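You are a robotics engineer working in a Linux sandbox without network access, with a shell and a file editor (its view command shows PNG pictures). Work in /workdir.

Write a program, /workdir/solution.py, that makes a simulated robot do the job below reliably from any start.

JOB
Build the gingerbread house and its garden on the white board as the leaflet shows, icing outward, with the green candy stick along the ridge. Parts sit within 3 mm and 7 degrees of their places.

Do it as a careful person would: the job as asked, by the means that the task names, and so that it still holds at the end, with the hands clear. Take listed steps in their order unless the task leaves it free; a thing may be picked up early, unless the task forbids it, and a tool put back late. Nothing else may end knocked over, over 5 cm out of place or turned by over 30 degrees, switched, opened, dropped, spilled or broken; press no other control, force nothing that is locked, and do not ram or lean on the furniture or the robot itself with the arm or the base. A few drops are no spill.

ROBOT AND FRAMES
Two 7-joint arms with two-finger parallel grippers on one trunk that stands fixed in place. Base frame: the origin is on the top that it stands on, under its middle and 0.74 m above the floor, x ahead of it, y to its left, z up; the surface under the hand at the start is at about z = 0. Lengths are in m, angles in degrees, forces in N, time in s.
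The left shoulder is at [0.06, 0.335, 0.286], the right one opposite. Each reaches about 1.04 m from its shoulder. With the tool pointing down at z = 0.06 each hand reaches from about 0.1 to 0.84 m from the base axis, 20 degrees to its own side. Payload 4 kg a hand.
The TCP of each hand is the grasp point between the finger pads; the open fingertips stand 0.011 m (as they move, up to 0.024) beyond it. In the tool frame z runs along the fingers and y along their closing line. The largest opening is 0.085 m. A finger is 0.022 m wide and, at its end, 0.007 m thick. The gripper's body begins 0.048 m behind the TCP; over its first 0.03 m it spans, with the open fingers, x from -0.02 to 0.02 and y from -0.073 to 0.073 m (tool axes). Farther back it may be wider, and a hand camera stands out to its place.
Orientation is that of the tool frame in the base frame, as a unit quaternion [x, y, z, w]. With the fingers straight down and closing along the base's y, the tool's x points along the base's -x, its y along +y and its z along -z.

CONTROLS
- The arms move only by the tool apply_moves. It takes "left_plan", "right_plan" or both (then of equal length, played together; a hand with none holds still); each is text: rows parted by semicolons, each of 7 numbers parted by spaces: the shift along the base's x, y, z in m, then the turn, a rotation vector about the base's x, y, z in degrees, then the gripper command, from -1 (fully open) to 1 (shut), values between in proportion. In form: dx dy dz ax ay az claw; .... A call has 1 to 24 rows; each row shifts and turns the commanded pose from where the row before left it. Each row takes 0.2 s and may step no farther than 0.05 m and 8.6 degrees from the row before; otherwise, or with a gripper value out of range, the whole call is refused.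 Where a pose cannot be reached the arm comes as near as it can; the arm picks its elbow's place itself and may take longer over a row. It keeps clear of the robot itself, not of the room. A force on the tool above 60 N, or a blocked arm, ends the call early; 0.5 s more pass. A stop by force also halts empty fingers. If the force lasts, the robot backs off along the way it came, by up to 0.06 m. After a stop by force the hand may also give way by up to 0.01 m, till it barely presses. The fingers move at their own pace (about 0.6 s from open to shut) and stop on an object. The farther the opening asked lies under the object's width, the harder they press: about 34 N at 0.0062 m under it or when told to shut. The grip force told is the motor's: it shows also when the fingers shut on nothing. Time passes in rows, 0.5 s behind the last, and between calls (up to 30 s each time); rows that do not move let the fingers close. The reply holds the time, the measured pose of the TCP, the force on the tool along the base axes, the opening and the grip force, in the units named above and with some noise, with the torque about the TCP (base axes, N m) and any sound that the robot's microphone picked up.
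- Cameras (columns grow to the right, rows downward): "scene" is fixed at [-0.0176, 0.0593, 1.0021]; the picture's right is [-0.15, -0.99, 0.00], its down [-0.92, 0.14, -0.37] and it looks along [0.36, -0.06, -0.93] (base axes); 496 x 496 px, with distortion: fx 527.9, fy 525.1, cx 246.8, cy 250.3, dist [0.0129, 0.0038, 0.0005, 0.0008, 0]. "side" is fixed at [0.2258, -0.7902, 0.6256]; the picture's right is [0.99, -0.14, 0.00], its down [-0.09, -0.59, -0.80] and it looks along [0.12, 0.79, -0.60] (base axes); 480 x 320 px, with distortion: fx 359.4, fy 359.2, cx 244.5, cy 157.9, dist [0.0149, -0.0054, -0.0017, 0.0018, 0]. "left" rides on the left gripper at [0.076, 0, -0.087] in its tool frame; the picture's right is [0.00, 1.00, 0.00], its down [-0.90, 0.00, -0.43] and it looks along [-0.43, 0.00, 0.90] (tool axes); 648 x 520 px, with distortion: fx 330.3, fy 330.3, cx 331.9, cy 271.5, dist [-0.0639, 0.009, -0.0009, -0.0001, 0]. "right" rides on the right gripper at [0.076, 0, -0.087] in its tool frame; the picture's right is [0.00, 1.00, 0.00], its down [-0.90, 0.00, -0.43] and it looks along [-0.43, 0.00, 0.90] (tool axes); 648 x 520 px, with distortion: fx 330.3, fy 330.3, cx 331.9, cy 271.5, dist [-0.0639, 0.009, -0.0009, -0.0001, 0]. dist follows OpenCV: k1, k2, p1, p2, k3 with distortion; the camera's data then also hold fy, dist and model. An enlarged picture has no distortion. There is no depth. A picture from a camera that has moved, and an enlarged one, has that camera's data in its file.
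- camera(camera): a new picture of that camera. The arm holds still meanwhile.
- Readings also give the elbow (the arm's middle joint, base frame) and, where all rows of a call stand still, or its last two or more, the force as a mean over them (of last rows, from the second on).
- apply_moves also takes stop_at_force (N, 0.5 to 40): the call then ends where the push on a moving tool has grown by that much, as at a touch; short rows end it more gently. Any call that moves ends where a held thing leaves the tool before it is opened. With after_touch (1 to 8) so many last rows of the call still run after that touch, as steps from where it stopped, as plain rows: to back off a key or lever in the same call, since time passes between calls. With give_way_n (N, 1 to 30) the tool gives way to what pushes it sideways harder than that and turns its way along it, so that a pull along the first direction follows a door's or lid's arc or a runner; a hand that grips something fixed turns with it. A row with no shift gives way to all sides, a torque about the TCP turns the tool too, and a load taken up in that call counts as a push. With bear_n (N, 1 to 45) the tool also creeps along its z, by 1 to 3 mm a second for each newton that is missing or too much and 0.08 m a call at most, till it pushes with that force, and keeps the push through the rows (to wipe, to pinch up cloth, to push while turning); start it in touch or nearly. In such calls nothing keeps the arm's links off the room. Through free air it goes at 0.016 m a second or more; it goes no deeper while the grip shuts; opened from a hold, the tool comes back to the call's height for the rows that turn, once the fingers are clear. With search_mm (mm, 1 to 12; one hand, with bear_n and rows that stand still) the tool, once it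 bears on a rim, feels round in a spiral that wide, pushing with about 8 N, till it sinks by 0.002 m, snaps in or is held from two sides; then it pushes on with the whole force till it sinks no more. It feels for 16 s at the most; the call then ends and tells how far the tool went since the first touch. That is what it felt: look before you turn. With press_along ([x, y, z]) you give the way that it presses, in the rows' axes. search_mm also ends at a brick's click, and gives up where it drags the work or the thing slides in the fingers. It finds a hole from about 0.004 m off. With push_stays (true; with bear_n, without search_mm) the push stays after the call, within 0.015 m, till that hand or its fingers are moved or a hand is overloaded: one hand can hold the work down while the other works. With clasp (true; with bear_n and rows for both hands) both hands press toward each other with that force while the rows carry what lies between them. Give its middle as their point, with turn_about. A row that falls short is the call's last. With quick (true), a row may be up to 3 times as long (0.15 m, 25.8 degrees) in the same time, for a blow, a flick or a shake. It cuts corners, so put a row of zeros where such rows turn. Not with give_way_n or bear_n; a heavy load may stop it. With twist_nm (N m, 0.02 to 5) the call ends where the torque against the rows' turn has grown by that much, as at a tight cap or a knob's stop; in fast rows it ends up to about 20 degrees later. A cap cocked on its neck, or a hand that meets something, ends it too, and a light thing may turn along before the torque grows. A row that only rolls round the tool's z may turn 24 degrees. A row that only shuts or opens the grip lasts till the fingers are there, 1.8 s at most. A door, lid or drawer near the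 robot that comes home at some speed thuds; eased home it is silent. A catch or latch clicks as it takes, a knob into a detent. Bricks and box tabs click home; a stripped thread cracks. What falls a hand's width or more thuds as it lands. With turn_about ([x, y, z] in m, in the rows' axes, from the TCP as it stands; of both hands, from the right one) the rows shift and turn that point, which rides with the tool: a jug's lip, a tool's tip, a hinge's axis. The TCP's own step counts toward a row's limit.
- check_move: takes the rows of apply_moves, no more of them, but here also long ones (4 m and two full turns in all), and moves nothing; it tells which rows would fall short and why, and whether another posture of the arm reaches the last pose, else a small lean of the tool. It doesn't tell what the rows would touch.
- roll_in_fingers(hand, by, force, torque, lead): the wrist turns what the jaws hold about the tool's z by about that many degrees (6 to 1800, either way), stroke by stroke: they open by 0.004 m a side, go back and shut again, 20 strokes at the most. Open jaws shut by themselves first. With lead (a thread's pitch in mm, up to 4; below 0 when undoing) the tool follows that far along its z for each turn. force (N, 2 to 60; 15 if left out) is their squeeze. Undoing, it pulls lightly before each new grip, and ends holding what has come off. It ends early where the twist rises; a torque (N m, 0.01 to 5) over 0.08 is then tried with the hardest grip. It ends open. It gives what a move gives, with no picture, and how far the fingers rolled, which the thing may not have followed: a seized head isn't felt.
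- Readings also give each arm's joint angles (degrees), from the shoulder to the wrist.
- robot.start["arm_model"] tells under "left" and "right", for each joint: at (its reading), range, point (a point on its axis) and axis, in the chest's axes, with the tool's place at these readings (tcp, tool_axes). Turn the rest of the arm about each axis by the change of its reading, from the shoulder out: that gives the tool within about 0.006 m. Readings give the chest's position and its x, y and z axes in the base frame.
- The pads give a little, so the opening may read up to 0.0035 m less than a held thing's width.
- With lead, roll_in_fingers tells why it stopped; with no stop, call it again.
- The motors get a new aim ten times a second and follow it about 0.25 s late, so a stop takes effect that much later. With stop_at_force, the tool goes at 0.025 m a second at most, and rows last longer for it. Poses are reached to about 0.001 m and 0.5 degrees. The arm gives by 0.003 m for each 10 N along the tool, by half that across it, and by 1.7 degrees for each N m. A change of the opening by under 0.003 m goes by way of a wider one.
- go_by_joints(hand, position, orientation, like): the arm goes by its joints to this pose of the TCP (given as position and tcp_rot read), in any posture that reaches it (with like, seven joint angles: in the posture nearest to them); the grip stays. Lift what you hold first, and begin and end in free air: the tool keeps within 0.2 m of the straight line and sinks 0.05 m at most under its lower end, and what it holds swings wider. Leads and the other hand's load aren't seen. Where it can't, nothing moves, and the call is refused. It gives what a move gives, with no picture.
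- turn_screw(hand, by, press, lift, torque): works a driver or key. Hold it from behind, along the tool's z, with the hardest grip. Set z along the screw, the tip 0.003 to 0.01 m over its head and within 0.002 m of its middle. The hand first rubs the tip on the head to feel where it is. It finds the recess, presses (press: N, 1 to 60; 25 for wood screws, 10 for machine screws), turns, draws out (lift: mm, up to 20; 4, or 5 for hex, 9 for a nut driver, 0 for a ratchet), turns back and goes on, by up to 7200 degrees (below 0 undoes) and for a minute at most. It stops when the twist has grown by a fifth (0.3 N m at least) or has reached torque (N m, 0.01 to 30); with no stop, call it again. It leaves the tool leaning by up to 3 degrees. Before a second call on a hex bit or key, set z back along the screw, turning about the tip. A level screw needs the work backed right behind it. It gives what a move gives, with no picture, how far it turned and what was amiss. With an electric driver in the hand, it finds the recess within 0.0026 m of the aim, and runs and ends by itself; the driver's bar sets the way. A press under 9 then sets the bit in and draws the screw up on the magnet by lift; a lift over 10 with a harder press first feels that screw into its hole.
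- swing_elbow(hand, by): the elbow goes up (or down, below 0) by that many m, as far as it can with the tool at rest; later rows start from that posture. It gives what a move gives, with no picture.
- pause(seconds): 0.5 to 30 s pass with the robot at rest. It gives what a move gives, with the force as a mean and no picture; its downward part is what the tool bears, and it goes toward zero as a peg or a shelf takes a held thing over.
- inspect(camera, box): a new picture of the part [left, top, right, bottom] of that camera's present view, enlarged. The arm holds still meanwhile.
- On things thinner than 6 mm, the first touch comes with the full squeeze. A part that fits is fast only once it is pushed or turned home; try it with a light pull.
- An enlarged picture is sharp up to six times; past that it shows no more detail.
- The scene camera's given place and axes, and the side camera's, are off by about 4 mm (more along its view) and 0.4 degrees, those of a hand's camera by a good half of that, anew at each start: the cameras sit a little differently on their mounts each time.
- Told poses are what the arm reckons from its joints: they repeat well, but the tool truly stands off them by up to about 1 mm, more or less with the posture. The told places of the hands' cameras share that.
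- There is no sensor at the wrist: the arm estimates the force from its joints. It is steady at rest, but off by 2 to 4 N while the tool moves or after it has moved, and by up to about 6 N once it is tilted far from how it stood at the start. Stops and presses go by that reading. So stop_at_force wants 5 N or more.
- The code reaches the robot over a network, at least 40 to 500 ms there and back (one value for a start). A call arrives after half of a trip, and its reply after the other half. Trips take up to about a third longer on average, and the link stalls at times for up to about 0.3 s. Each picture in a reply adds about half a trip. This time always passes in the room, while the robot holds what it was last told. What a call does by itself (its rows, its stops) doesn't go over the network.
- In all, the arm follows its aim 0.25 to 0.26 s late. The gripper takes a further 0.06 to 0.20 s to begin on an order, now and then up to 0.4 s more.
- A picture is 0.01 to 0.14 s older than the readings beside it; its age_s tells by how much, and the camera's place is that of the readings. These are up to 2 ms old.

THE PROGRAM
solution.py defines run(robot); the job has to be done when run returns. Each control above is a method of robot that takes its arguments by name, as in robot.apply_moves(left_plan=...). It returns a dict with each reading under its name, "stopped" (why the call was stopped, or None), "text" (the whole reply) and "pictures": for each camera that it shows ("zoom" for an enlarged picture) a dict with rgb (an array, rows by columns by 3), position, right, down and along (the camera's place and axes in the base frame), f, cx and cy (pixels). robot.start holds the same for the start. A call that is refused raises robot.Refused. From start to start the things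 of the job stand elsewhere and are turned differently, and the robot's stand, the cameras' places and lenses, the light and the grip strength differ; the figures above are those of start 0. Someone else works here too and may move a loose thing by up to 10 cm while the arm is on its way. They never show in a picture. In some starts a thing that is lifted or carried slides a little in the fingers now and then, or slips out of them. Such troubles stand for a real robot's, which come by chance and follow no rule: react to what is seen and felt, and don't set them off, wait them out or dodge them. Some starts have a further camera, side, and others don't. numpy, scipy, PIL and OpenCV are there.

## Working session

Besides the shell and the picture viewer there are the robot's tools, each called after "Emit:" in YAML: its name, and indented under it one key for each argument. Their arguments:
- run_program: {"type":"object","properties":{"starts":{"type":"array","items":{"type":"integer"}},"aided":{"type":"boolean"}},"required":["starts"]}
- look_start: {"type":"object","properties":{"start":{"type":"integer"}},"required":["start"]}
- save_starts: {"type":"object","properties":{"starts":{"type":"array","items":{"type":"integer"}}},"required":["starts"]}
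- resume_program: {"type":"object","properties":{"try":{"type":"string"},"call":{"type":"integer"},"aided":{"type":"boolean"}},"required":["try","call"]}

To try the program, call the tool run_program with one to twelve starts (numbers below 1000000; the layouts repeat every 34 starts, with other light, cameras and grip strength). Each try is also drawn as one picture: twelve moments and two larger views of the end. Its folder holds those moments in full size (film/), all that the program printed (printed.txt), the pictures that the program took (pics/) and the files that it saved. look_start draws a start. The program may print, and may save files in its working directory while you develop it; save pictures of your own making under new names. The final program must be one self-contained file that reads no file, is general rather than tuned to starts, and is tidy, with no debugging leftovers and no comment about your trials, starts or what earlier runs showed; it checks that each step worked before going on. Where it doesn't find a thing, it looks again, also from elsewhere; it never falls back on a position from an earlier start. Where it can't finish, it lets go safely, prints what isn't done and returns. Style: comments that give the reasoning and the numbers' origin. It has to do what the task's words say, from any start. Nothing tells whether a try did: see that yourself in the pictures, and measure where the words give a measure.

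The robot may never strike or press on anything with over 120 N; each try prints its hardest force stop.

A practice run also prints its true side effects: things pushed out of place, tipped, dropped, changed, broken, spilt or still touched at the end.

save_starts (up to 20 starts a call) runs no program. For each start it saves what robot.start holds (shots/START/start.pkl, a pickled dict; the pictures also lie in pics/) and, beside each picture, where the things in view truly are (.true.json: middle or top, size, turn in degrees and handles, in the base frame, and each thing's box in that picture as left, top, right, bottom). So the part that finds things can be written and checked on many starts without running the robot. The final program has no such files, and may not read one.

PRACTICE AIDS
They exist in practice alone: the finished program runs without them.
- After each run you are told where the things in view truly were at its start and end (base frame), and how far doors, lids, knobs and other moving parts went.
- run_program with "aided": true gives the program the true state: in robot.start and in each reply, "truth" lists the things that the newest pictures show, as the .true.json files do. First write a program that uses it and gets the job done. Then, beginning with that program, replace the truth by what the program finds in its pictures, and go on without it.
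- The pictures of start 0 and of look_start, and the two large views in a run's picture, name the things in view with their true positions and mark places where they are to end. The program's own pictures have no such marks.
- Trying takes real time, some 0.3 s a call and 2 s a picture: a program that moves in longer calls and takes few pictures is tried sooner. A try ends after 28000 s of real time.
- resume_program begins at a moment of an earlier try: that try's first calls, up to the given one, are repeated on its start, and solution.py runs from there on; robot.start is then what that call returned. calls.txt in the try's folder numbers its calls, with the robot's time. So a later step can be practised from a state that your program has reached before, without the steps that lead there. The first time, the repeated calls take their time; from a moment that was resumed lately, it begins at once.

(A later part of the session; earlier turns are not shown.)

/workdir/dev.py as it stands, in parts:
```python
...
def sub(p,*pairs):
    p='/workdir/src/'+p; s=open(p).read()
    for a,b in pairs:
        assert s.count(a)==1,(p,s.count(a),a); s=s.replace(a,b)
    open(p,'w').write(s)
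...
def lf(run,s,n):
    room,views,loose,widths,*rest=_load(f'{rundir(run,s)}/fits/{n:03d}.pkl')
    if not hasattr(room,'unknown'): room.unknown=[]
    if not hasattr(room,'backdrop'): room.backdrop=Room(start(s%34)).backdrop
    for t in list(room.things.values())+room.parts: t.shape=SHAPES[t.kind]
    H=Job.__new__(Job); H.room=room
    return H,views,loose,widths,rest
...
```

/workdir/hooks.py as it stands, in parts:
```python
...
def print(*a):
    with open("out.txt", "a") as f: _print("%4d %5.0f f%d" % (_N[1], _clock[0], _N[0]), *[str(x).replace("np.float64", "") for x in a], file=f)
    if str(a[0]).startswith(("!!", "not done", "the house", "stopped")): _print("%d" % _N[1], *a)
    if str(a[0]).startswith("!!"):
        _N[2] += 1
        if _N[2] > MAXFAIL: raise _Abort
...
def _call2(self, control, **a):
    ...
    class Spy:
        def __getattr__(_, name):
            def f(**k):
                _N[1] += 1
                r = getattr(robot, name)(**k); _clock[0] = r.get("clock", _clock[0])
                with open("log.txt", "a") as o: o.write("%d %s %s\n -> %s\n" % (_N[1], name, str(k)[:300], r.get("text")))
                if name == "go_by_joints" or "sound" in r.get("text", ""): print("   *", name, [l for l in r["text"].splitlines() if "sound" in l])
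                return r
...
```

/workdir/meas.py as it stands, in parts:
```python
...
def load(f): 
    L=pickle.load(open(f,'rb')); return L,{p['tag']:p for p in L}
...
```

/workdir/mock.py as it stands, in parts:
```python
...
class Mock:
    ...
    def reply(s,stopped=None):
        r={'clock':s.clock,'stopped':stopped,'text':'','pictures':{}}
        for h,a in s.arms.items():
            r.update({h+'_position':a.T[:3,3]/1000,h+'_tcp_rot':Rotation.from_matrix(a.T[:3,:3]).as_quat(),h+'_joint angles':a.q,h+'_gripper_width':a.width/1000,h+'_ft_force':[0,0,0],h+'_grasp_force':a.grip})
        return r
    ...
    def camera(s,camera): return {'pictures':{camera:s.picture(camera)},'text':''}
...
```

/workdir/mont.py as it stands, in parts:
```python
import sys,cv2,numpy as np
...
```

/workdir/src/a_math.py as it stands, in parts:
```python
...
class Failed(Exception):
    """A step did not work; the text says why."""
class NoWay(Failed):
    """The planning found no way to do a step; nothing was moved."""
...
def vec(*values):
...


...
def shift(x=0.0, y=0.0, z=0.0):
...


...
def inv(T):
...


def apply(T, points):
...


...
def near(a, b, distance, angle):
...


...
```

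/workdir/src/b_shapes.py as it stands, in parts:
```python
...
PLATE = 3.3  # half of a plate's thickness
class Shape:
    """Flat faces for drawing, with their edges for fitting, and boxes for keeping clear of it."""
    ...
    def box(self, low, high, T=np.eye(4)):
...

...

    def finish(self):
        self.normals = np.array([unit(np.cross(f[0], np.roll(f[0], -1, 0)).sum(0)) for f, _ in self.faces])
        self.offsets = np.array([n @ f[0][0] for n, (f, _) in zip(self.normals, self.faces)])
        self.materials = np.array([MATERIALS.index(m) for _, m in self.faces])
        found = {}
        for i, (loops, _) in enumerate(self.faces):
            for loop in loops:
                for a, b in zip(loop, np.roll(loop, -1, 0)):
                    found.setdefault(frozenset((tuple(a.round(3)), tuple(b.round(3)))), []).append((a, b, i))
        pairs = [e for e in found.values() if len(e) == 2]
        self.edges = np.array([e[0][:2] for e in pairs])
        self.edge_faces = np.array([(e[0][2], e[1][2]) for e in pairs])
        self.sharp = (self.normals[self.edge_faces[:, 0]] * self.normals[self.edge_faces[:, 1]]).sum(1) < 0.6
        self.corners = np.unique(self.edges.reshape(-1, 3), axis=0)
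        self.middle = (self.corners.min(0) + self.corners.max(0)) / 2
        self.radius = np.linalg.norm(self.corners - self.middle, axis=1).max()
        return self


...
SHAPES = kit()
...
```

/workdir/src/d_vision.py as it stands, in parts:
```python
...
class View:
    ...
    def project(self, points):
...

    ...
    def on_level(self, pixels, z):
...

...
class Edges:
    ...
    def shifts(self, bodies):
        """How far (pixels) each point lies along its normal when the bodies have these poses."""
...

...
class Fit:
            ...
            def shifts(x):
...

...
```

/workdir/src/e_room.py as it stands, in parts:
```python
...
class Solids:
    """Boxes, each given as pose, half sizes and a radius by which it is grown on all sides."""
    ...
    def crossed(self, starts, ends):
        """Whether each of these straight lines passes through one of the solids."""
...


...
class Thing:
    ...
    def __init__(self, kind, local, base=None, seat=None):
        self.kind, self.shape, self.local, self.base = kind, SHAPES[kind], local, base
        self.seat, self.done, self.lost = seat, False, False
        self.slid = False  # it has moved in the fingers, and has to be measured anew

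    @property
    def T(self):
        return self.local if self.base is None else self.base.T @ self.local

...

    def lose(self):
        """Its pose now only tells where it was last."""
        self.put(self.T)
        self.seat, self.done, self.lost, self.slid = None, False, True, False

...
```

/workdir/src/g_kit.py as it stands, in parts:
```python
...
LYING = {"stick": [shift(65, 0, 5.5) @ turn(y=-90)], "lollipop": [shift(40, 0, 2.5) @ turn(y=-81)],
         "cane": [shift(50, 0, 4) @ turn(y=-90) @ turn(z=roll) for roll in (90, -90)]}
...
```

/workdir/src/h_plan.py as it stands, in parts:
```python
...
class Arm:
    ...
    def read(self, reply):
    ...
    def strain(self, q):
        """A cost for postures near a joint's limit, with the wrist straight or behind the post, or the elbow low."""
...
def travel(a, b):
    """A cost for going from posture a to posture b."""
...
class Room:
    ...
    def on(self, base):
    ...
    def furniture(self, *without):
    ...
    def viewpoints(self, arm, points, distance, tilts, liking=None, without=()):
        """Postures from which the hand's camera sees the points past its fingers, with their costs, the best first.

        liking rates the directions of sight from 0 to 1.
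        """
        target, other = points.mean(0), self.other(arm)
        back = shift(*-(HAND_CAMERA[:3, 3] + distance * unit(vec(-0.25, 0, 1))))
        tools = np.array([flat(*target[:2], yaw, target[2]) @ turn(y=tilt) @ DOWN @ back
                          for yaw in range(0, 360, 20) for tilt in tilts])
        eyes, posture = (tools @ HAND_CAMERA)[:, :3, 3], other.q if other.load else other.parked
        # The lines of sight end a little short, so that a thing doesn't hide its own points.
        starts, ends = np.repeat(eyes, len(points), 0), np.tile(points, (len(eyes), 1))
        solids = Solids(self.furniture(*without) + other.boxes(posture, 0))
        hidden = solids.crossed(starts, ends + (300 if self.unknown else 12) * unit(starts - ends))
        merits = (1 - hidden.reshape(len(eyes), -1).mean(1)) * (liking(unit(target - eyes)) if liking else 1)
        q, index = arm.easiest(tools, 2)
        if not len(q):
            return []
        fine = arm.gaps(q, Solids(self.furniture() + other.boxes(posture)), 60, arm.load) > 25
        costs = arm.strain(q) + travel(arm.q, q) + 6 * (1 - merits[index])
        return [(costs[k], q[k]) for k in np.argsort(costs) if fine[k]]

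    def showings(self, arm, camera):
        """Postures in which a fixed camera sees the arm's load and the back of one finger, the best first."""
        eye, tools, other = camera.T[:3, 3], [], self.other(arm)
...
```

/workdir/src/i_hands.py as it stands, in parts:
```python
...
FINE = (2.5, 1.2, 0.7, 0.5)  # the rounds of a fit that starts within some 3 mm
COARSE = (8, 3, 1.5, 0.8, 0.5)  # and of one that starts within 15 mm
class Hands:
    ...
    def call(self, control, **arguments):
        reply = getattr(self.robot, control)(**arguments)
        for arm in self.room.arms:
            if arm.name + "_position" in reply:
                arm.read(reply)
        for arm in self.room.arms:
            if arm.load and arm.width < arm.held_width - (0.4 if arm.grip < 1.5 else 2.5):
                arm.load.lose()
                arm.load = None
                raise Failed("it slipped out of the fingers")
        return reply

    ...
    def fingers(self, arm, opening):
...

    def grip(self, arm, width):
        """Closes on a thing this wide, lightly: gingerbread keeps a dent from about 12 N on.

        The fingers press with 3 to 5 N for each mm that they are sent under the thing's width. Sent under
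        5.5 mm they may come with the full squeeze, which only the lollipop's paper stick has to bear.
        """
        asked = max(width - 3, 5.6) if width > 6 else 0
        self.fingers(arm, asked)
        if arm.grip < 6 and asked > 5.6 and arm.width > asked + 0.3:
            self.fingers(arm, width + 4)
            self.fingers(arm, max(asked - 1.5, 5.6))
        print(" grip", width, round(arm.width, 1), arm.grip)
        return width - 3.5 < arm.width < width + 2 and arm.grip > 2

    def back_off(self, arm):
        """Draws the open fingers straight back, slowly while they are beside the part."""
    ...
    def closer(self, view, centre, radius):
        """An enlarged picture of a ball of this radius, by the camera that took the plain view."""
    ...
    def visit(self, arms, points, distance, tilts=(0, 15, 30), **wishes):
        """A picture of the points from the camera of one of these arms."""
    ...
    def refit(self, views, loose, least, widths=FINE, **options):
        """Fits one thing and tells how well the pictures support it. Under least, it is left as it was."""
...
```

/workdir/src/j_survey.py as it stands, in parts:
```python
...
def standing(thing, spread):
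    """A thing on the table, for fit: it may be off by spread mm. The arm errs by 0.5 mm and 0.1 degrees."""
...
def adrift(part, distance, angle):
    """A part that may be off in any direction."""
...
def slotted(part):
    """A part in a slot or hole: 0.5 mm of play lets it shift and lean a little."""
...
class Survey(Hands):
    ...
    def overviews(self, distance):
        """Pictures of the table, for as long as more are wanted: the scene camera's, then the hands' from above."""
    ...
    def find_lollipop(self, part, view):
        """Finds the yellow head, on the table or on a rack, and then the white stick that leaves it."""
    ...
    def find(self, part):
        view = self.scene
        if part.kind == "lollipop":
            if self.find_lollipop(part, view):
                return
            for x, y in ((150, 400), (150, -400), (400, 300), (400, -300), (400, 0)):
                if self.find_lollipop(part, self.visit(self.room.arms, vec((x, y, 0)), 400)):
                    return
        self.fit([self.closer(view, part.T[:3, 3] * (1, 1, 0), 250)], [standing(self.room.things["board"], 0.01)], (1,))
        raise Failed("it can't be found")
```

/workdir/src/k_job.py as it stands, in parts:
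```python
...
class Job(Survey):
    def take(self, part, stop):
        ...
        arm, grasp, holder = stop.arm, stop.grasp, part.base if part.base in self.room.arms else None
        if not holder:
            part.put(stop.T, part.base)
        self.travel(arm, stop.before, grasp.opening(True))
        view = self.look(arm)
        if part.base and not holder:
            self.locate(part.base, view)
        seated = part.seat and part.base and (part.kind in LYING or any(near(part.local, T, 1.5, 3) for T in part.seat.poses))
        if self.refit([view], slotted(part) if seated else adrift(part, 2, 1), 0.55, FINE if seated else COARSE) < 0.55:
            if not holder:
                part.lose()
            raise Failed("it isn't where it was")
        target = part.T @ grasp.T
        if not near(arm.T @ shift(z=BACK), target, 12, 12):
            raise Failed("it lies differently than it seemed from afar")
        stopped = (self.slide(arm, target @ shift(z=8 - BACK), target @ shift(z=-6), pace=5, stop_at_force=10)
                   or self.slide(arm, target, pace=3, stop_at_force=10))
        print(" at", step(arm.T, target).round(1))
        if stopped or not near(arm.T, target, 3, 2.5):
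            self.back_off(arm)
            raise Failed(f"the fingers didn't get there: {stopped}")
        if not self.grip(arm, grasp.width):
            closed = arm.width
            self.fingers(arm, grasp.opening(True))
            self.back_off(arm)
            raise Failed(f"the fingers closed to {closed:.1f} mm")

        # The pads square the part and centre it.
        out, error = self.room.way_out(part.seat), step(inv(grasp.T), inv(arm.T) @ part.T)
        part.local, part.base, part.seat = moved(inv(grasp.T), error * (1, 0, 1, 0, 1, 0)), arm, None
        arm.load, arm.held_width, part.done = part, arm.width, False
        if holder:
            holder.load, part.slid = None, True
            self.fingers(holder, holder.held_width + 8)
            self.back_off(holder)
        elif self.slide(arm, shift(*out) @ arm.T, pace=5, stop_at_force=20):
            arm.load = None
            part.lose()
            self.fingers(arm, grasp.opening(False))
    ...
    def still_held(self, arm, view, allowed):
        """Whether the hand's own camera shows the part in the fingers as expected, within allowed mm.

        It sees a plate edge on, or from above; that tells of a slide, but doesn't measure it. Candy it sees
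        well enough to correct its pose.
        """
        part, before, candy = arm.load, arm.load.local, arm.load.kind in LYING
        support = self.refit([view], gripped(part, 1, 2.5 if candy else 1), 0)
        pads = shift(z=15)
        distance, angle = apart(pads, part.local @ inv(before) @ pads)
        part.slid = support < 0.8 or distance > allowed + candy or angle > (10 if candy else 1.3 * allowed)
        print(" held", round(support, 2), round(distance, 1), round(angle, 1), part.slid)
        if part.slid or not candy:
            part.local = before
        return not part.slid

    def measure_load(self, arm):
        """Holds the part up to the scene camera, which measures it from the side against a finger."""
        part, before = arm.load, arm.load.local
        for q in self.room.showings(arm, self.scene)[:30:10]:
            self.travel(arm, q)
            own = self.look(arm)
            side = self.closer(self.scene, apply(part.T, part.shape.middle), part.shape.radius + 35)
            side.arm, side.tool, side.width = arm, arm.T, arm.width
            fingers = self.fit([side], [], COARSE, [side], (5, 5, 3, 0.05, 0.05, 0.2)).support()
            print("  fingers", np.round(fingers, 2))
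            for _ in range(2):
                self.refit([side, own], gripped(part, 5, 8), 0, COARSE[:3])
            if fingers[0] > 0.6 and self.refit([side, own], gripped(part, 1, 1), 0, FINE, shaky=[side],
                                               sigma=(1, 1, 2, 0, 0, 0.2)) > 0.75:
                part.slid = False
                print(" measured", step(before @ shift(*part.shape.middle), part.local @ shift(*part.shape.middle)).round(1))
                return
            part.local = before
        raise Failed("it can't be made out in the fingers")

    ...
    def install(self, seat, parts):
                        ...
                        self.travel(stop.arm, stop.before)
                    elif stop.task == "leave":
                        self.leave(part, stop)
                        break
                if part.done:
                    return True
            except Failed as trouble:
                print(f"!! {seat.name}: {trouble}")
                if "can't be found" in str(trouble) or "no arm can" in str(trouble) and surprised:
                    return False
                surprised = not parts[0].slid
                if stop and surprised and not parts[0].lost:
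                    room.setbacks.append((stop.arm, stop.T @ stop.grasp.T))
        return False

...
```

View /workdir/v1.png

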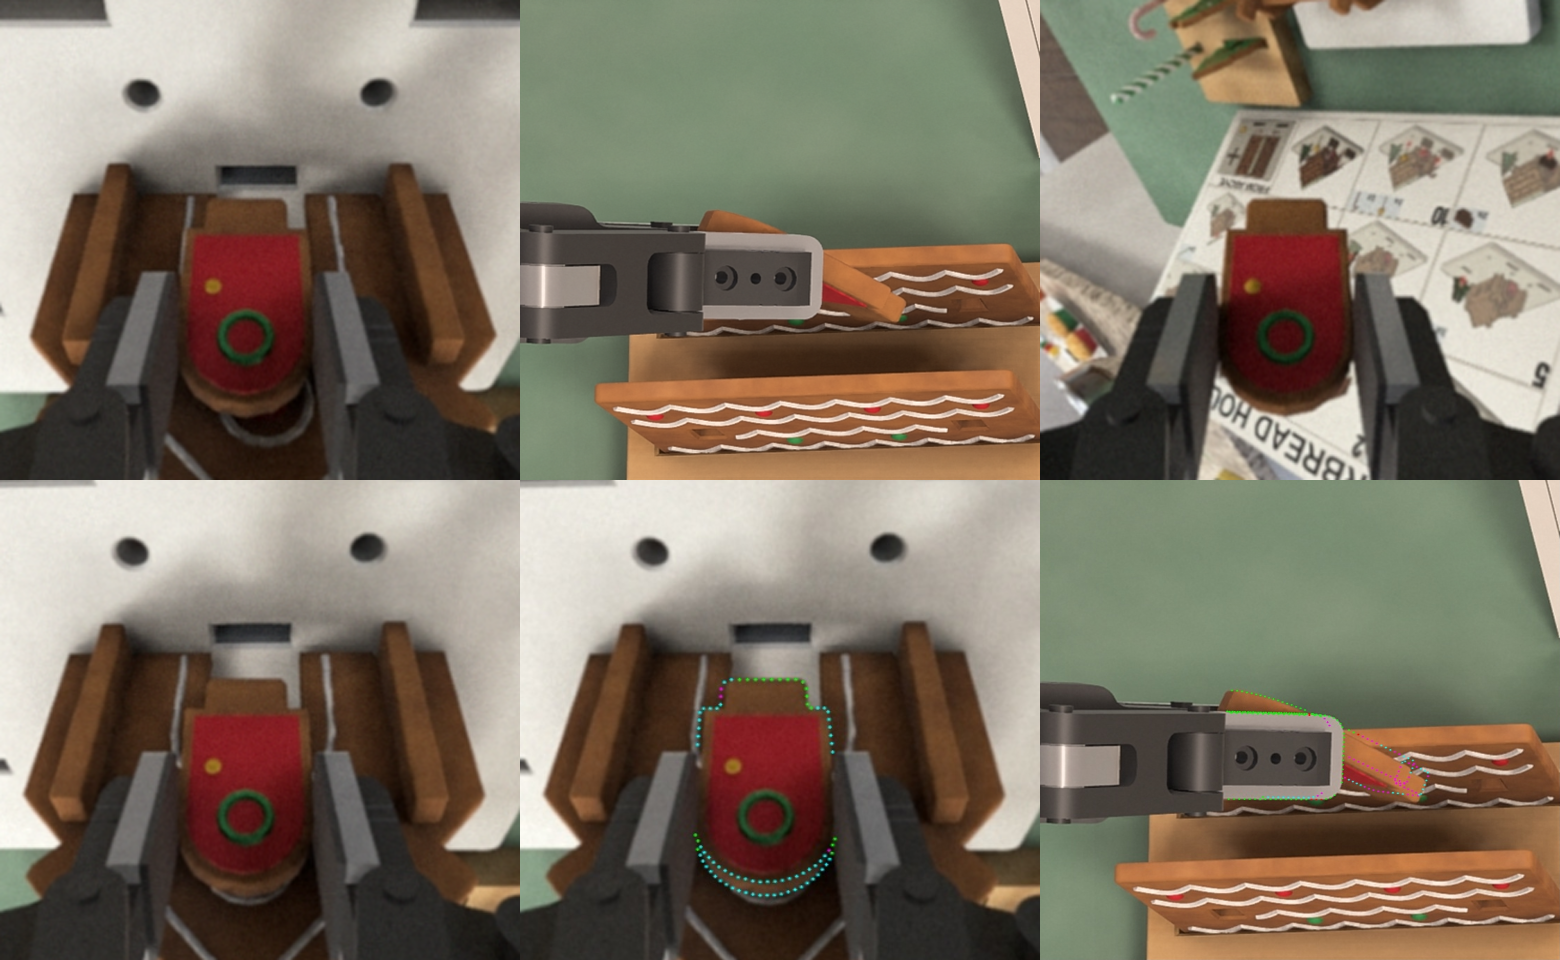

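```bash
cd /workdir; export OMP_NUM_THREADS=1; cat > t30.py <<'E'
from dev import *
import re
run=int(sys.argv[1])
for d in sorted(glob.glob(f'runs/{run:03d}_start*')):
    s=int(d.split('start')[1]); L=open(d+'/out.txt').read().splitlines()
    for i,l in enumerate(L):
        if ' held ' not in l: continue
        n=int(l.split()[2][1:])
        H,views,loose,widths,rest=lf(run,s,n)
        part=loose[0][0]; arm=part.base; before=part.local
        if arm.held_width<6.3 and part.kind not in LYING: continue
        fit=H.fit(views,loose,widths)
        e=fit.edges[0]; w=fit.matches[0][1]
        seen=inv(views[0].T)
        a=e.shifts([(None,seen@arm.T@before)]*30); b=e.shifts([(None,seen@part.T)]*30)
        m=np.abs((a-b)*e.scale)[w>0.12]
        nxt=next((x for x in L[i+1:i+9] if 'measured' in x or ' in ' in x and 'slid' not in x),'')
        print(s,n,part.kind,'sup %.2f %d'%fit.of[part],'p80 %.2f rms %.2f'%(np.percentile(m,80),np.sqrt((m**2).mean())) if len(m) else '', '|',' '.join(l.split()[4:]),'|',' '.join(nxt.split()[3:])[:60])
E
python t30.py 23
```

```text
100 11 wall sup 0.83 150 p80 0.21 rms 0.17 | 0.83 0.4 0.1 False | in 12.0 [ -0.5 0.2 -12. -0.2 -0.2 0.2]
101 11 wall sup 0.95 183 p80 0.29 rms 0.55 | 0.95 1.5 0.7 False | in 3.7 [-0. 0. -3.7 -0. -0.1 0.3]
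101 17 wall sup 1.00 194 p80 0.49 rms 0.36 | 1.0 0.8 0.5 False | in -0.1 [ 0.2 -0.1 0.1 0. 0.1 0.1]
101 18 wall sup 0.99 188 p80 0.46 rms 0.31 | 0.99 0.6 0.3 False | 
101 24 wall sup 1.00 174 p80 0.11 rms 0.11 | 1.0 0.1 0.3 False | in 1.0 [ 0.3 -0.1 -1. -0.3 0.4 -0. ]
101 25 wall sup 0.99 177 p80 0.08 rms 0.09 | 0.99 0.3 0.3 False | 
101 31 window gable sup 1.00 120 p80 0.73 rms 1.45 | 1.0 4.2 0.7 True | measured [ 0.9 0.1 4.7 -0.3 -0.4 -0.1]
101 37 window gable sup 1.00 120 p80 0.15 rms 0.18 | 1.0 0.2 0.3 False | in 0.5 [ 0.2 -0.8 -0.5 -0.1 0.1 -0.3]
101 38 window gable sup 1.00 126 p80 0.14 rms 0.40 | 1.0 1.2 0.1 False | 
101 44 door gable sup 1.00 119 p80 0.17 rms 0.17 | 1.0 1.2 0.3 False | in 0.2 [-0.4 -0. -0.2 -0.2 -0.1 0.2]
101 45 door gable sup 1.00 124 p80 0.09 rms 0.14 | 1.0 0.8 0.1 False | 
101 51 door sup 0.49 43 p80 3.24 rms 2.07 | 0.49 0.6 9.2 True | measured [ 2.7 0.9 3.9 -1.9 1.7 -1.4]
101 57 door sup 1.00 41 p80 1.03 rms 0.79 | 1.0 0.6 4.3 True | measured [-0.1 -0.1 0.3 0.7 0.4 2.6]
101 63 door sup 1.00 45 p80 0.36 rms 0.32 | 1.0 0.7 1.5 False | in 0.2 [ 0.6 0.5 -0.1 0.3 0.2 -0. ]
101 64 door sup 0.73 39 p80 0.50 rms 0.41 | 0.73 0.6 1.2 True | measured [-0.4 0.5 -0. -0.6 -1.4 -0.7]
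101 70 door sup 0.95 43 p80 1.20 rms 0.79 | 0.95 0.5 3.5 True | measured [ 0. 0.1 -0.1 0.2 0.2 -0.3]
101 76 door sup 0.92 45 p80 2.19 rms 1.70 | 0.92 2.6 5.4 True | measured [ 0.7 -0.1 0.1 0.6 3.4 0.3]
101 82 door sup 0.96 45 p80 1.25 rms 0.99 | 0.96 1.2 4.0 True | 
102 11 wall sup 1.00 195 p80 0.12 rms 0.15 | 1.0 0.4 0.3 False | in 0.5 [-0.5 -0.9 -0.5 -0.2 0.4 0. ]
102 12 wall sup 1.00 200 p80 0.07 rms 0.22 | 1.0 0.7 0.3 False | 
102 18 wall sup 1.00 182 p80 0.16 rms 0.22 | 1.0 1.2 0.6 False | in 1.6 [-0.2 0.1 -1.6 -0.2 -0.2 0. ]
102 19 wall sup 1.00 185 p80 0.15 rms 0.24 | 1.0 1.0 0.1 False | 
105 11 wall sup 1.00 168 p80 0.11 rms 0.20 | 1.0 0.7 0.1 False | in 0.9 [ 0.4 -0.7 -0.9 0.1 0.4 -0. ]
105 12 wall sup 1.00 165 p80 0.17 rms 0.21 | 1.0 0.6 0.3 False | Traceback (most recent call last):
  File "/workdir/t30.py", line 11, in <module>
    if arm.held_width<6.3 and part.kind not in LYING: continue
       ^^^^^^^^^^^^^^
AttributeError: 'Thing' object has no attribute 'held_width'
```

```bash
cd /workdir; export OMP_NUM_THREADS=1; cat > t31.py <<'E'
from dev import *
def thinned(self,f):
    shape=Shape(); shape.boxes=self.boxes
    shape.faces=[([loop*(1,f,1) for loop in loops],m) for loops,m in self.faces]
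    return shape.finish()
run=23; c=0
for d in sorted(glob.glob(f'runs/{run:03d}_start*')):
    s=int(d.split('start')[1]); L=open(d+'/out.txt').read().splitlines(); seen=set()
    for i,l in enumerate(L):
        if ' held ' not in l: continue
        n=int(l.split()[2][1:])
        H,views,loose,widths,rest=lf(run,s,n)
        part=loose[0][0]; arm=part.base; before=part.local
        if not isinstance(arm,Arm) or arm.width>6.3 or part.kind in LYING or (part.kind,round(arm.width,1)) in seen: continue
        seen.add((part.kind,round(arm.width,1))); out=[]
        for t in (3.5,4,4.5,5,5.5,6,6.6):
            part.local=before; part.shape=thinned(SHAPES[part.kind],t/6.6)
            fit=H.fit(views,loose,widths); e=fit.edges[0]; m,w=fit.matches[0]
            out.append('%.1f:%.2f'%(t,(w*e.distinct).sum()/e.distinct.sum()))
        print(s,n,part.kind,round(arm.width,1),arm.grip,*out)
E
python t31.py
```

```text
100 11 wall 6.1 24.5 3.5:0.05 4.0:0.13 4.5:0.20 5.0:0.26 5.5:0.38 6.0:0.54 6.6:0.65
102 25 window gable 4.4 35.0 3.5:0.81 4.0:0.90 4.5:0.84 5.0:0.67 5.5:0.51 6.0:0.35 6.6:0.20
103 11 wall 5.5 31.6 3.5:0.40 4.0:0.59 4.5:0.78 5.0:0.89 5.5:0.86 6.0:0.71 6.6:0.53
105 18 wall 5.7 27.8 3.5:0.35 4.0:0.47 4.5:0.63 5.0:0.80 5.5:0.87 6.0:0.82 6.6:0.66
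105 25 window gable 6.0 0.0 3.5:0.08 4.0:0.11 4.5:0.15 5.0:0.14 5.5:0.14 6.0:0.09 6.6:0.07
106 11 wall 5.0 31.2 3.5:0.59 4.0:0.78 4.5:0.91 5.0:0.91 5.5:0.78 6.0:0.57 6.6:0.50
```

```bash
cd /workdir; export OMP_NUM_THREADS=1; cp -r src bak/src_4; python - <<'E'
from dev import *
sub('b_shapes.py',('''    def finish(self):
''','''    def thinned(self, factor):
        shape = Shape()
        shape.faces = [([loop * (1, factor, 1) for loop in loops], material) for loops, material in self.faces]
        shape.boxes = self.boxes
        return shape.finish()

    def finish(self):
'''))
sub('e_room.py',('''        self.slid = False  # it has moved in the fingers, and has to be measured anew
''','''        self.slid = False  # it has moved in the fingers, and has to be measured anew
        self.false_alarms = 0  # how often in a row that measurement found it unmoved
        self.thickness = 2 * PLATE
'''),('''    def lose(self):''','''    def flatten(self, thickness):
        """A plate that got the full squeeze stays thinner."""
        if thickness < self.thickness - 0.2:
            self.thickness, self.shape = thickness, SHAPES[self.kind].thinned(thickness / (2 * PLATE))

    def lose(self):'''))
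sub('i_hands.py',('''        for arm in self.room.arms:
            if arm.load and arm.width < arm.held_width - (0.4 if arm.grip < 1.5 else 2.5):
                arm.load.lose()
                arm.load = None
                raise Failed("it slipped out of the fingers")
        return reply
''','''        left = "left the tool" in (reply.get("stopped") or "")
        for arm in (arm for arm in self.room.arms if arm.load):
            if left and arm.name + "_plan" in arguments or arm.width < arm.held_width - (0.4 if arm.grip < 1.2 else 2.5):
                arm.load.lose()
                arm.load = None
                raise Failed("it slipped out of the fingers")
            if arm.grip > 15 and arm.load.kind not in LYING and arm.width < 2 * PLATE:
                arm.load.flatten(arm.width - 0.25)
                arm.held_width = arm.width
        return reply
'''),
('''    def grip(self, arm, width):
        """Closes on a thing this wide, lightly: gingerbread keeps a dent from about 12 N on.

        The fingers press with 3 to 5 N for each mm that they are sent under the thing's width. Sent under
        5.5 mm they may come with the full squeeze, which only the lollipop's paper stick has to bear.
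        """
        asked = max(width - 3, 5.6) if width > 6 else 0
        self.fingers(arm, asked)
        if arm.grip < 6 and asked > 5.6 and arm.width > asked + 0.3:
            self.fingers(arm, width + 4)
            self.fingers(arm, max(asked - 1.5, 5.6))
        print(" grip", width, round(arm.width, 1), arm.grip)
        return width - 3.5 < arm.width < width + 2 and arm.grip > 2
''','''    def grip(self, arm, width, soft):
        """Closes on a thing this wide, and tells whether it is there. Candy is hard; gingerbread keeps a dent.

        The fingers press with 3 to 5 N for each mm that they are sent under the thing's width. Sent under
        6 mm they come with the full squeeze, so a plate is held with the 2 to 6 N that 6 mm give.
        """
        opening = arm.width
        for attempt in range(4):
            asked = max(width - 2.6 - 0.7 * attempt, 6.0) if soft and width > 6.2 else max(width - 6, 0)
            if attempt:
                self.fingers(arm, opening)
            self.fingers(arm, asked)
            print(" grip", width, round(arm.width, 1), arm.grip)
            if arm.grip > (2.3 if asked == 6 else 5) or asked == 0:
                break
        if asked == 6 and arm.grip > 15:
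            self.fingers(arm, 0)  # the plate is flattened now, and would fall out of 6 mm
        return max(width - 3.5, 2) < arm.width < width + 2 and arm.grip > 1.5
'''))
sub('k_job.py',('''        if self.refit([view], slotted(part) if seated else adrift(part, 2, 1), 0.55, FINE if seated else COARSE) < 0.55:
''','''        least = 0.25 if seated else 0.55  # gingerbread hardly stands out from a rack's wood
        if self.refit([view], slotted(part) if seated else adrift(part, 2, 1), least, FINE if seated else COARSE) < least:
'''),
('''        if not self.grip(arm, grasp.width):
            closed = arm.width
            self.fingers(arm, grasp.opening(True))
            self.back_off(arm)
''','''        if not self.grip(arm, part.thickness if grasp.width == 2 * PLATE else grasp.width, part.kind not in LYING):
            closed = arm.width
            self.fingers(arm, grasp.opening(True))
            self.back_off(arm)
'''),
('''arm.load, arm.held_width, part.done = part, arm.width, False''','''arm.load, arm.held_width, part.done, part.false_alarms = part, arm.width, False, 0'''),
('''        part.slid = support < 0.8 or distance > allowed + candy or angle > (10 if candy else 1.3 * allowed)
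''','''        allowed += candy + part.false_alarms
        part.slid = (support < 0.6 - 0.2 * part.false_alarms or distance > allowed
                     or angle > allowed * (4 if candy or arm.held_width > 20 else 1.3))
'''),
('''                part.slid = False
                print(" measured"''','''                middle = shift(*part.shape.middle)
                part.slid, part.false_alarms = False, (part.false_alarms + 1) * near(before @ middle, part.local @ middle, 1.5, 3)
                print(" measured"'''),
('''                if "can't be found" in str(trouble) or "no arm can" in str(trouble) and surprised:
''','''                if isinstance(trouble, NoWay) and surprised:
'''))
sub('j_survey.py',('''        view = self.scene
        if part.kind == "lollipop":
            if self.find_lollipop(part, view):
                return
            for x, y in ((150, 400), (150, -400), (400, 300), (400, -300), (400, 0)):
                if self.find_lollipop(part, self.visit(self.room.arms, vec((x, y, 0)), 400)):
                    return
        self.fit([self.closer(view, part.T[:3, 3] * (1, 1, 0), 250)], [standing(self.room.things["board"], 0.01)], (1,))
        raise Failed("it can't be found")
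''','''        if part.kind == "lollipop":
            for view in self.overviews(450):
                if self.find_lollipop(part, view):
                    return
        self.fit([self.closer(self.scene, part.T[:3, 3] * (1, 1, 0), 250)], [standing(self.room.things["board"], 0.01)], (1,))
        raise NoWay("it can't be found")
'''))
sub('h_plan.py',('''        costs = arm.strain(q) + travel(arm.q, q)
        for k, T in enumerate(tools[index]):
            body = Solids([box for box in zip(frames[k], solids.half, solids.radius) if box[2] > 1])
            costs[k] += 8 * body.crossed(np.tile(eye, (len(points), 1)), apply(T, points)).mean()
''','''        costs, things = arm.strain(q) + travel(arm.q, q), Solids(self.furniture()[1:])
        for k, T in enumerate(tools[index]):
            # Nothing should hide the load, and the plain table should be behind it.
            body, shown = Solids([box for box in zip(frames[k], solids.half, solids.radius) if box[2] > 1]), apply(T, points)
            costs[k] += 8 * body.crossed(np.tile(eye, (len(points), 1)), shown).mean()
            costs[k] += 3 * things.crossed(shown, camera.on_level(camera.project(shown), 0)).mean()
'''))
E
sed -i 's/if "sound" in l\])/if "sound" in l], r.get("stopped"))/' hooks.py; ./build.sh; cat mock.py | head -120; grep -h "left the tool" runs/023*/log.txt | cut -c1-200 | head
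```

```text
2229 lines
"""kinematic stand-in for the robot: python mock.py start [event ...]; events: slide:N drop:N move:N (N = number of the grip)"""
import os,sys,types,shutil,time
import dev as D
from dev import np,cv2,Rotation,shift,turn,inv,apply,pose,vec,flat,unit
def surface(shape):
    pts=[np.linspace(a,b,int(np.linalg.norm(a-b))+2) for a,b in shape.edges]
    if len(shape.faces)<70 or shape is D.SHAPES['roof']:
        loops=shape.faces[0][0]; g=D.grid(np.arange(-70,70,2.),np.arange(-10,110,2.))
        ins=np.array([cv2.pointPolygonTest(loops[0][:,[0,2]].astype(np.float32),tuple(p),False)>0 for p in g])
        pts+=[np.insert(g[ins],1,y,1) for y in (-3.3,3.3)]
    return np.vstack(pts)
SURF={k:surface(s) for k,s in D.SHAPES.items() if k not in D.REST_HEIGHT}
class Mock:
    class Refused(Exception): pass
    def __init__(s,n,events):
        s.start=D.start(n); s.w=D.true_room(n); s.events=events; s.clock=0; s.grips=0; s.rng=np.random.default_rng(n+int(os.environ.get('SEED',0))); s.timer=None
        for a in s.w.arms: a.read(s.start); a.grip=0
        s.arms={a.name:a for a in s.w.arms}; s.warned=set()
    def reply(s,stopped=None):
        r={'clock':s.clock,'stopped':stopped,'text':'','pictures':{}}
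        for h,a in s.arms.items():
            r.update({h+'_position':a.T[:3,3]/1000,h+'_tcp_rot':Rotation.from_matrix(a.T[:3,:3]).as_quat(),h+'_joint angles':a.q,h+'_gripper_width':a.width/1000,h+'_ft_force':[0,0,0],h+'_grasp_force':a.grip})
        return r
    def claw(s,a,c):
        w=85*(1-c)/2
        if a.load:
            if w>a.width:
                p=a.load; a.load=None; a.grip=0; a.width=w
                if p.base is a:
                    p.put(p.T)
                    for b in s.w.things.values():
                        if b.kind!='leaflet' and (np.abs(apply(inv(b.T)@p.T,p.shape.middle)[:2])<b.shape.corners.max(0)[:2]).all(): p.put(p.T,b)
                    for seat in D.SEATS.values():
                        if seat.kind==p.kind=='stick' and p.base is s.w.things['board'] and p.T[2,3]>100: p.local=shift(z=-4.5)@p.local
            return
        if w<a.width-.01:
            tip=D.finger_tip(w)
            for p in s.w.parts:
                x=apply(inv(a.T)@p.T,SURF[p.kind]); x=x[(abs(x[:,0])<11)&(x[:,2]<tip)&(x[:,2]>tip-37)&(abs(x[:,1])<a.width/2+.5)]
                if len(x) and np.ptp(x[:,1])>w:
                    a.load=p; a.width=np.ptp(x[:,1]); a.grip=7; p.put(a.T@shift(y=-(x[:,1].max()+x[:,1].min())/2)@inv(a.T)@p.T,a); s.grips+=1; s.timer=14; return
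        a.width=w
    def event(s,a):
        p=a.load
        for e in s.events:
            k,n=e.split(':')[:2]
            if int(n)!=s.grips: continue
            if k=='slide': p.put(shift(z=-7)@p.T,a)
            if k=='move':
                b=s.w.things[(e.split(':')+['board'])[2].replace('_',' ')]; b.local=shift(-50,20)@b.local@turn(z=12)
            if k=='drop':
                a.load=None; a.grip=0; a.width=85*(1-a.c)/2; c=apply(p.T,p.shape.middle); fixed=D.Solids(s.w.furniture(p)[1:]); own=D.Solids(p.boxes(np.eye(4)))
                for j in range(999):
                    T=flat(*(c[:2]+s.rng.normal(0,30+j,2)),s.rng.uniform(0,360))@(D.LYING[p.kind][s.rng.integers(len(D.LYING[p.kind]))] if p.kind in D.LYING else shift(z=3.3)@turn(x=s.rng.choice([90,-90]))@shift(*-p.shape.middle))
                    if own.gaps(T@own.T,fixed)[0]>8 and T[0,3]>130 and T[0,3]<520: break
                p.put(T); print('mock: dropped',p.kind,T[:3,3].round(),T[2,:3].round(1)); return 'lost'
    def apply_moves(s,**k):
        plans={h:np.array([r.split() for r in k[h+'_plan'].split(';')],float) for h in s.arms if h+'_plan' in k}
        for h,rows in plans.items():
            if len(rows)>24 or np.linalg.norm(rows[:,:3],axis=1).max()>.05 or np.linalg.norm(rows[:,3:6],axis=1).max()>8.6: raise s.Refused('row')
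            a=s.arms[h]; qs=[]
            for r in rows:
                a.T=D.moved(a.T,r[:6]*(1000,1000,1000,1,1,1)); q,ok=a.chain.refine(a.q[None],a.T[None],5); a.q=q[0]; a.c=r[6]; s.claw(a,r[6]); s.clock+=.2; qs.append(a.q)
                if a.load and s.timer is not None and r[:3].any():
                    s.timer-=1
                    if s.timer==0 and s.event(a): return s.reply('the held thing left')
            g=a.gaps(np.array(qs),D.Solids(s.w.furniture(*[p for p in s.w.parts if p is a.load or np.linalg.norm(apply(p.T,p.shape.middle)-a.T[:3,3])<p.shape.radius+25])),a.width).min()
            if g<-1.5: print('mock: collision',h,round(g,1),'at',round(s.clock))
        s.clock+=.7; return s.reply()
    def check_move(s,**k): return {'text':''}
    def picture(s,name,box=None):
        p=dict(s.start['pictures'][name]); p['dist']=None; size=vec(*p['rgb'].shape[1::-1])
        if name in s.arms:
            T=s.arms[name].T@D.HAND_CAMERA; p.update(position=T[:3,3]/1000,right=T[:3,0],down=T[:3,1],along=T[:3,2])
        if box:
            z=size[0]/(box[2]-box[0]); p.update(f=p['f']*z,cx=(p['cx']-box[0])*z,cy=(p['cy']-box[1])*z)
        q=dict(p,rgb=np.zeros((int(2*size[1]),int(2*size[0]),3),np.uint8),f=2*p['f'],cx=2*p['cx']+.5,cy=2*p['cy']+.5); v=D.View(q,name); E=inv(v.T)
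        bodies=[(t.shape,t.T) for t in s.w.known()]+[(s.w.backdrop,np.eye(4))]
        for a in s.w.arms: bodies+=[(D.finger_pads(a.width),a.T),(D.finger_bodies(a.width-.01),a.T)]
        for t in s.w.parts:
            if t.kind not in D.LYING:
                ice=D.Shape()
                for y in (-3.5,3.5)[:2 if 'tree' in t.kind or t.kind=='fence' else 1]:
                    for z in (12,22): ice.block((-10,y-.3,z+t.shape.middle[2]-17),(10,y+.3,z+t.shape.middle[2]-14),'white')
                bodies.append((ice.finish(),t.T))
        near,which,mat=D.render(v,[(sh,E@T) for sh,T in bodies])
        im=np.array([c[0] for c in D.COLOURS.values()],np.float32)[mat]
        gy,gx=np.gradient(near); n=np.dstack([gx*v.f,gy*v.f,near+1e-9]); im*=np.where(which<0,1,.85+.15*unit(n)@unit(vec(.5,.6,.6)))[...,None]
        for j,(sh,T) in enumerate(bodies):
            for m in sh.marks:
                k=np.zeros(which.shape,np.uint8); cv2.fillPoly(k,[np.round(np.clip(v.project(apply(T,m)),-9e3,9e3)*16).astype(np.int32)],1,shift=4); im[(k>0)&(which==j)]*=.4
        p['rgb']=np.clip(cv2.GaussianBlur(cv2.resize(im,None,fx=.5,fy=.5,interpolation=cv2.INTER_AREA),(0,0),.6)+s.rng.normal(0,1.5,p['rgb'].shape),0,255).astype(np.uint8); return p
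    def camera(s,camera): return {'pictures':{camera:s.picture(camera)},'text':''}
    def inspect(s,camera,box): return {'pictures':{'zoom':s.picture(camera,box)},'text':''}
if __name__=='__main__':
    n=int(sys.argv[1]); d=f'/workdir/runs/999_start{n}'; shutil.rmtree(d,ignore_errors=True); os.makedirs(d); os.chdir(d)
    R=Mock(n,sys.argv[2:]); M=types.ModuleType('solution'); exec(compile(open('/workdir/solution.py').read(),'solution.py','exec'),M.__dict__)
    if 'ONLY' in os.environ:
        keep=os.environ['ONLY'].split(','); M.STEPS[:]=[g for g in M.STEPS if any(k in s.name for s in g for k in keep)]
    M.run(R); B=R.w.things['board']; bad=[]
    for g in M.STEPS:
        for seat in g:
            e=min((D.apart(B.T@T@shift(*p.shape.middle),p.T@shift(*p.shape.middle))[0] for p in R.w.parts if p.kind==seat.kind for T in seat.poses))
            if e>2.5: bad.append((seat.name,round(e,1)))
    print('mock',n,'clock',round(R.clock),'bad',bad)
stopped in row 24 (right hand): the held thing left the tool; the commanded pose is now the measured one
stopped in row 8 (left hand): the held thing left the tool; the commanded pose is now the measured one
stopped in row 24 (right hand): the held thing left the tool; the commanded pose is now the measured one
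```

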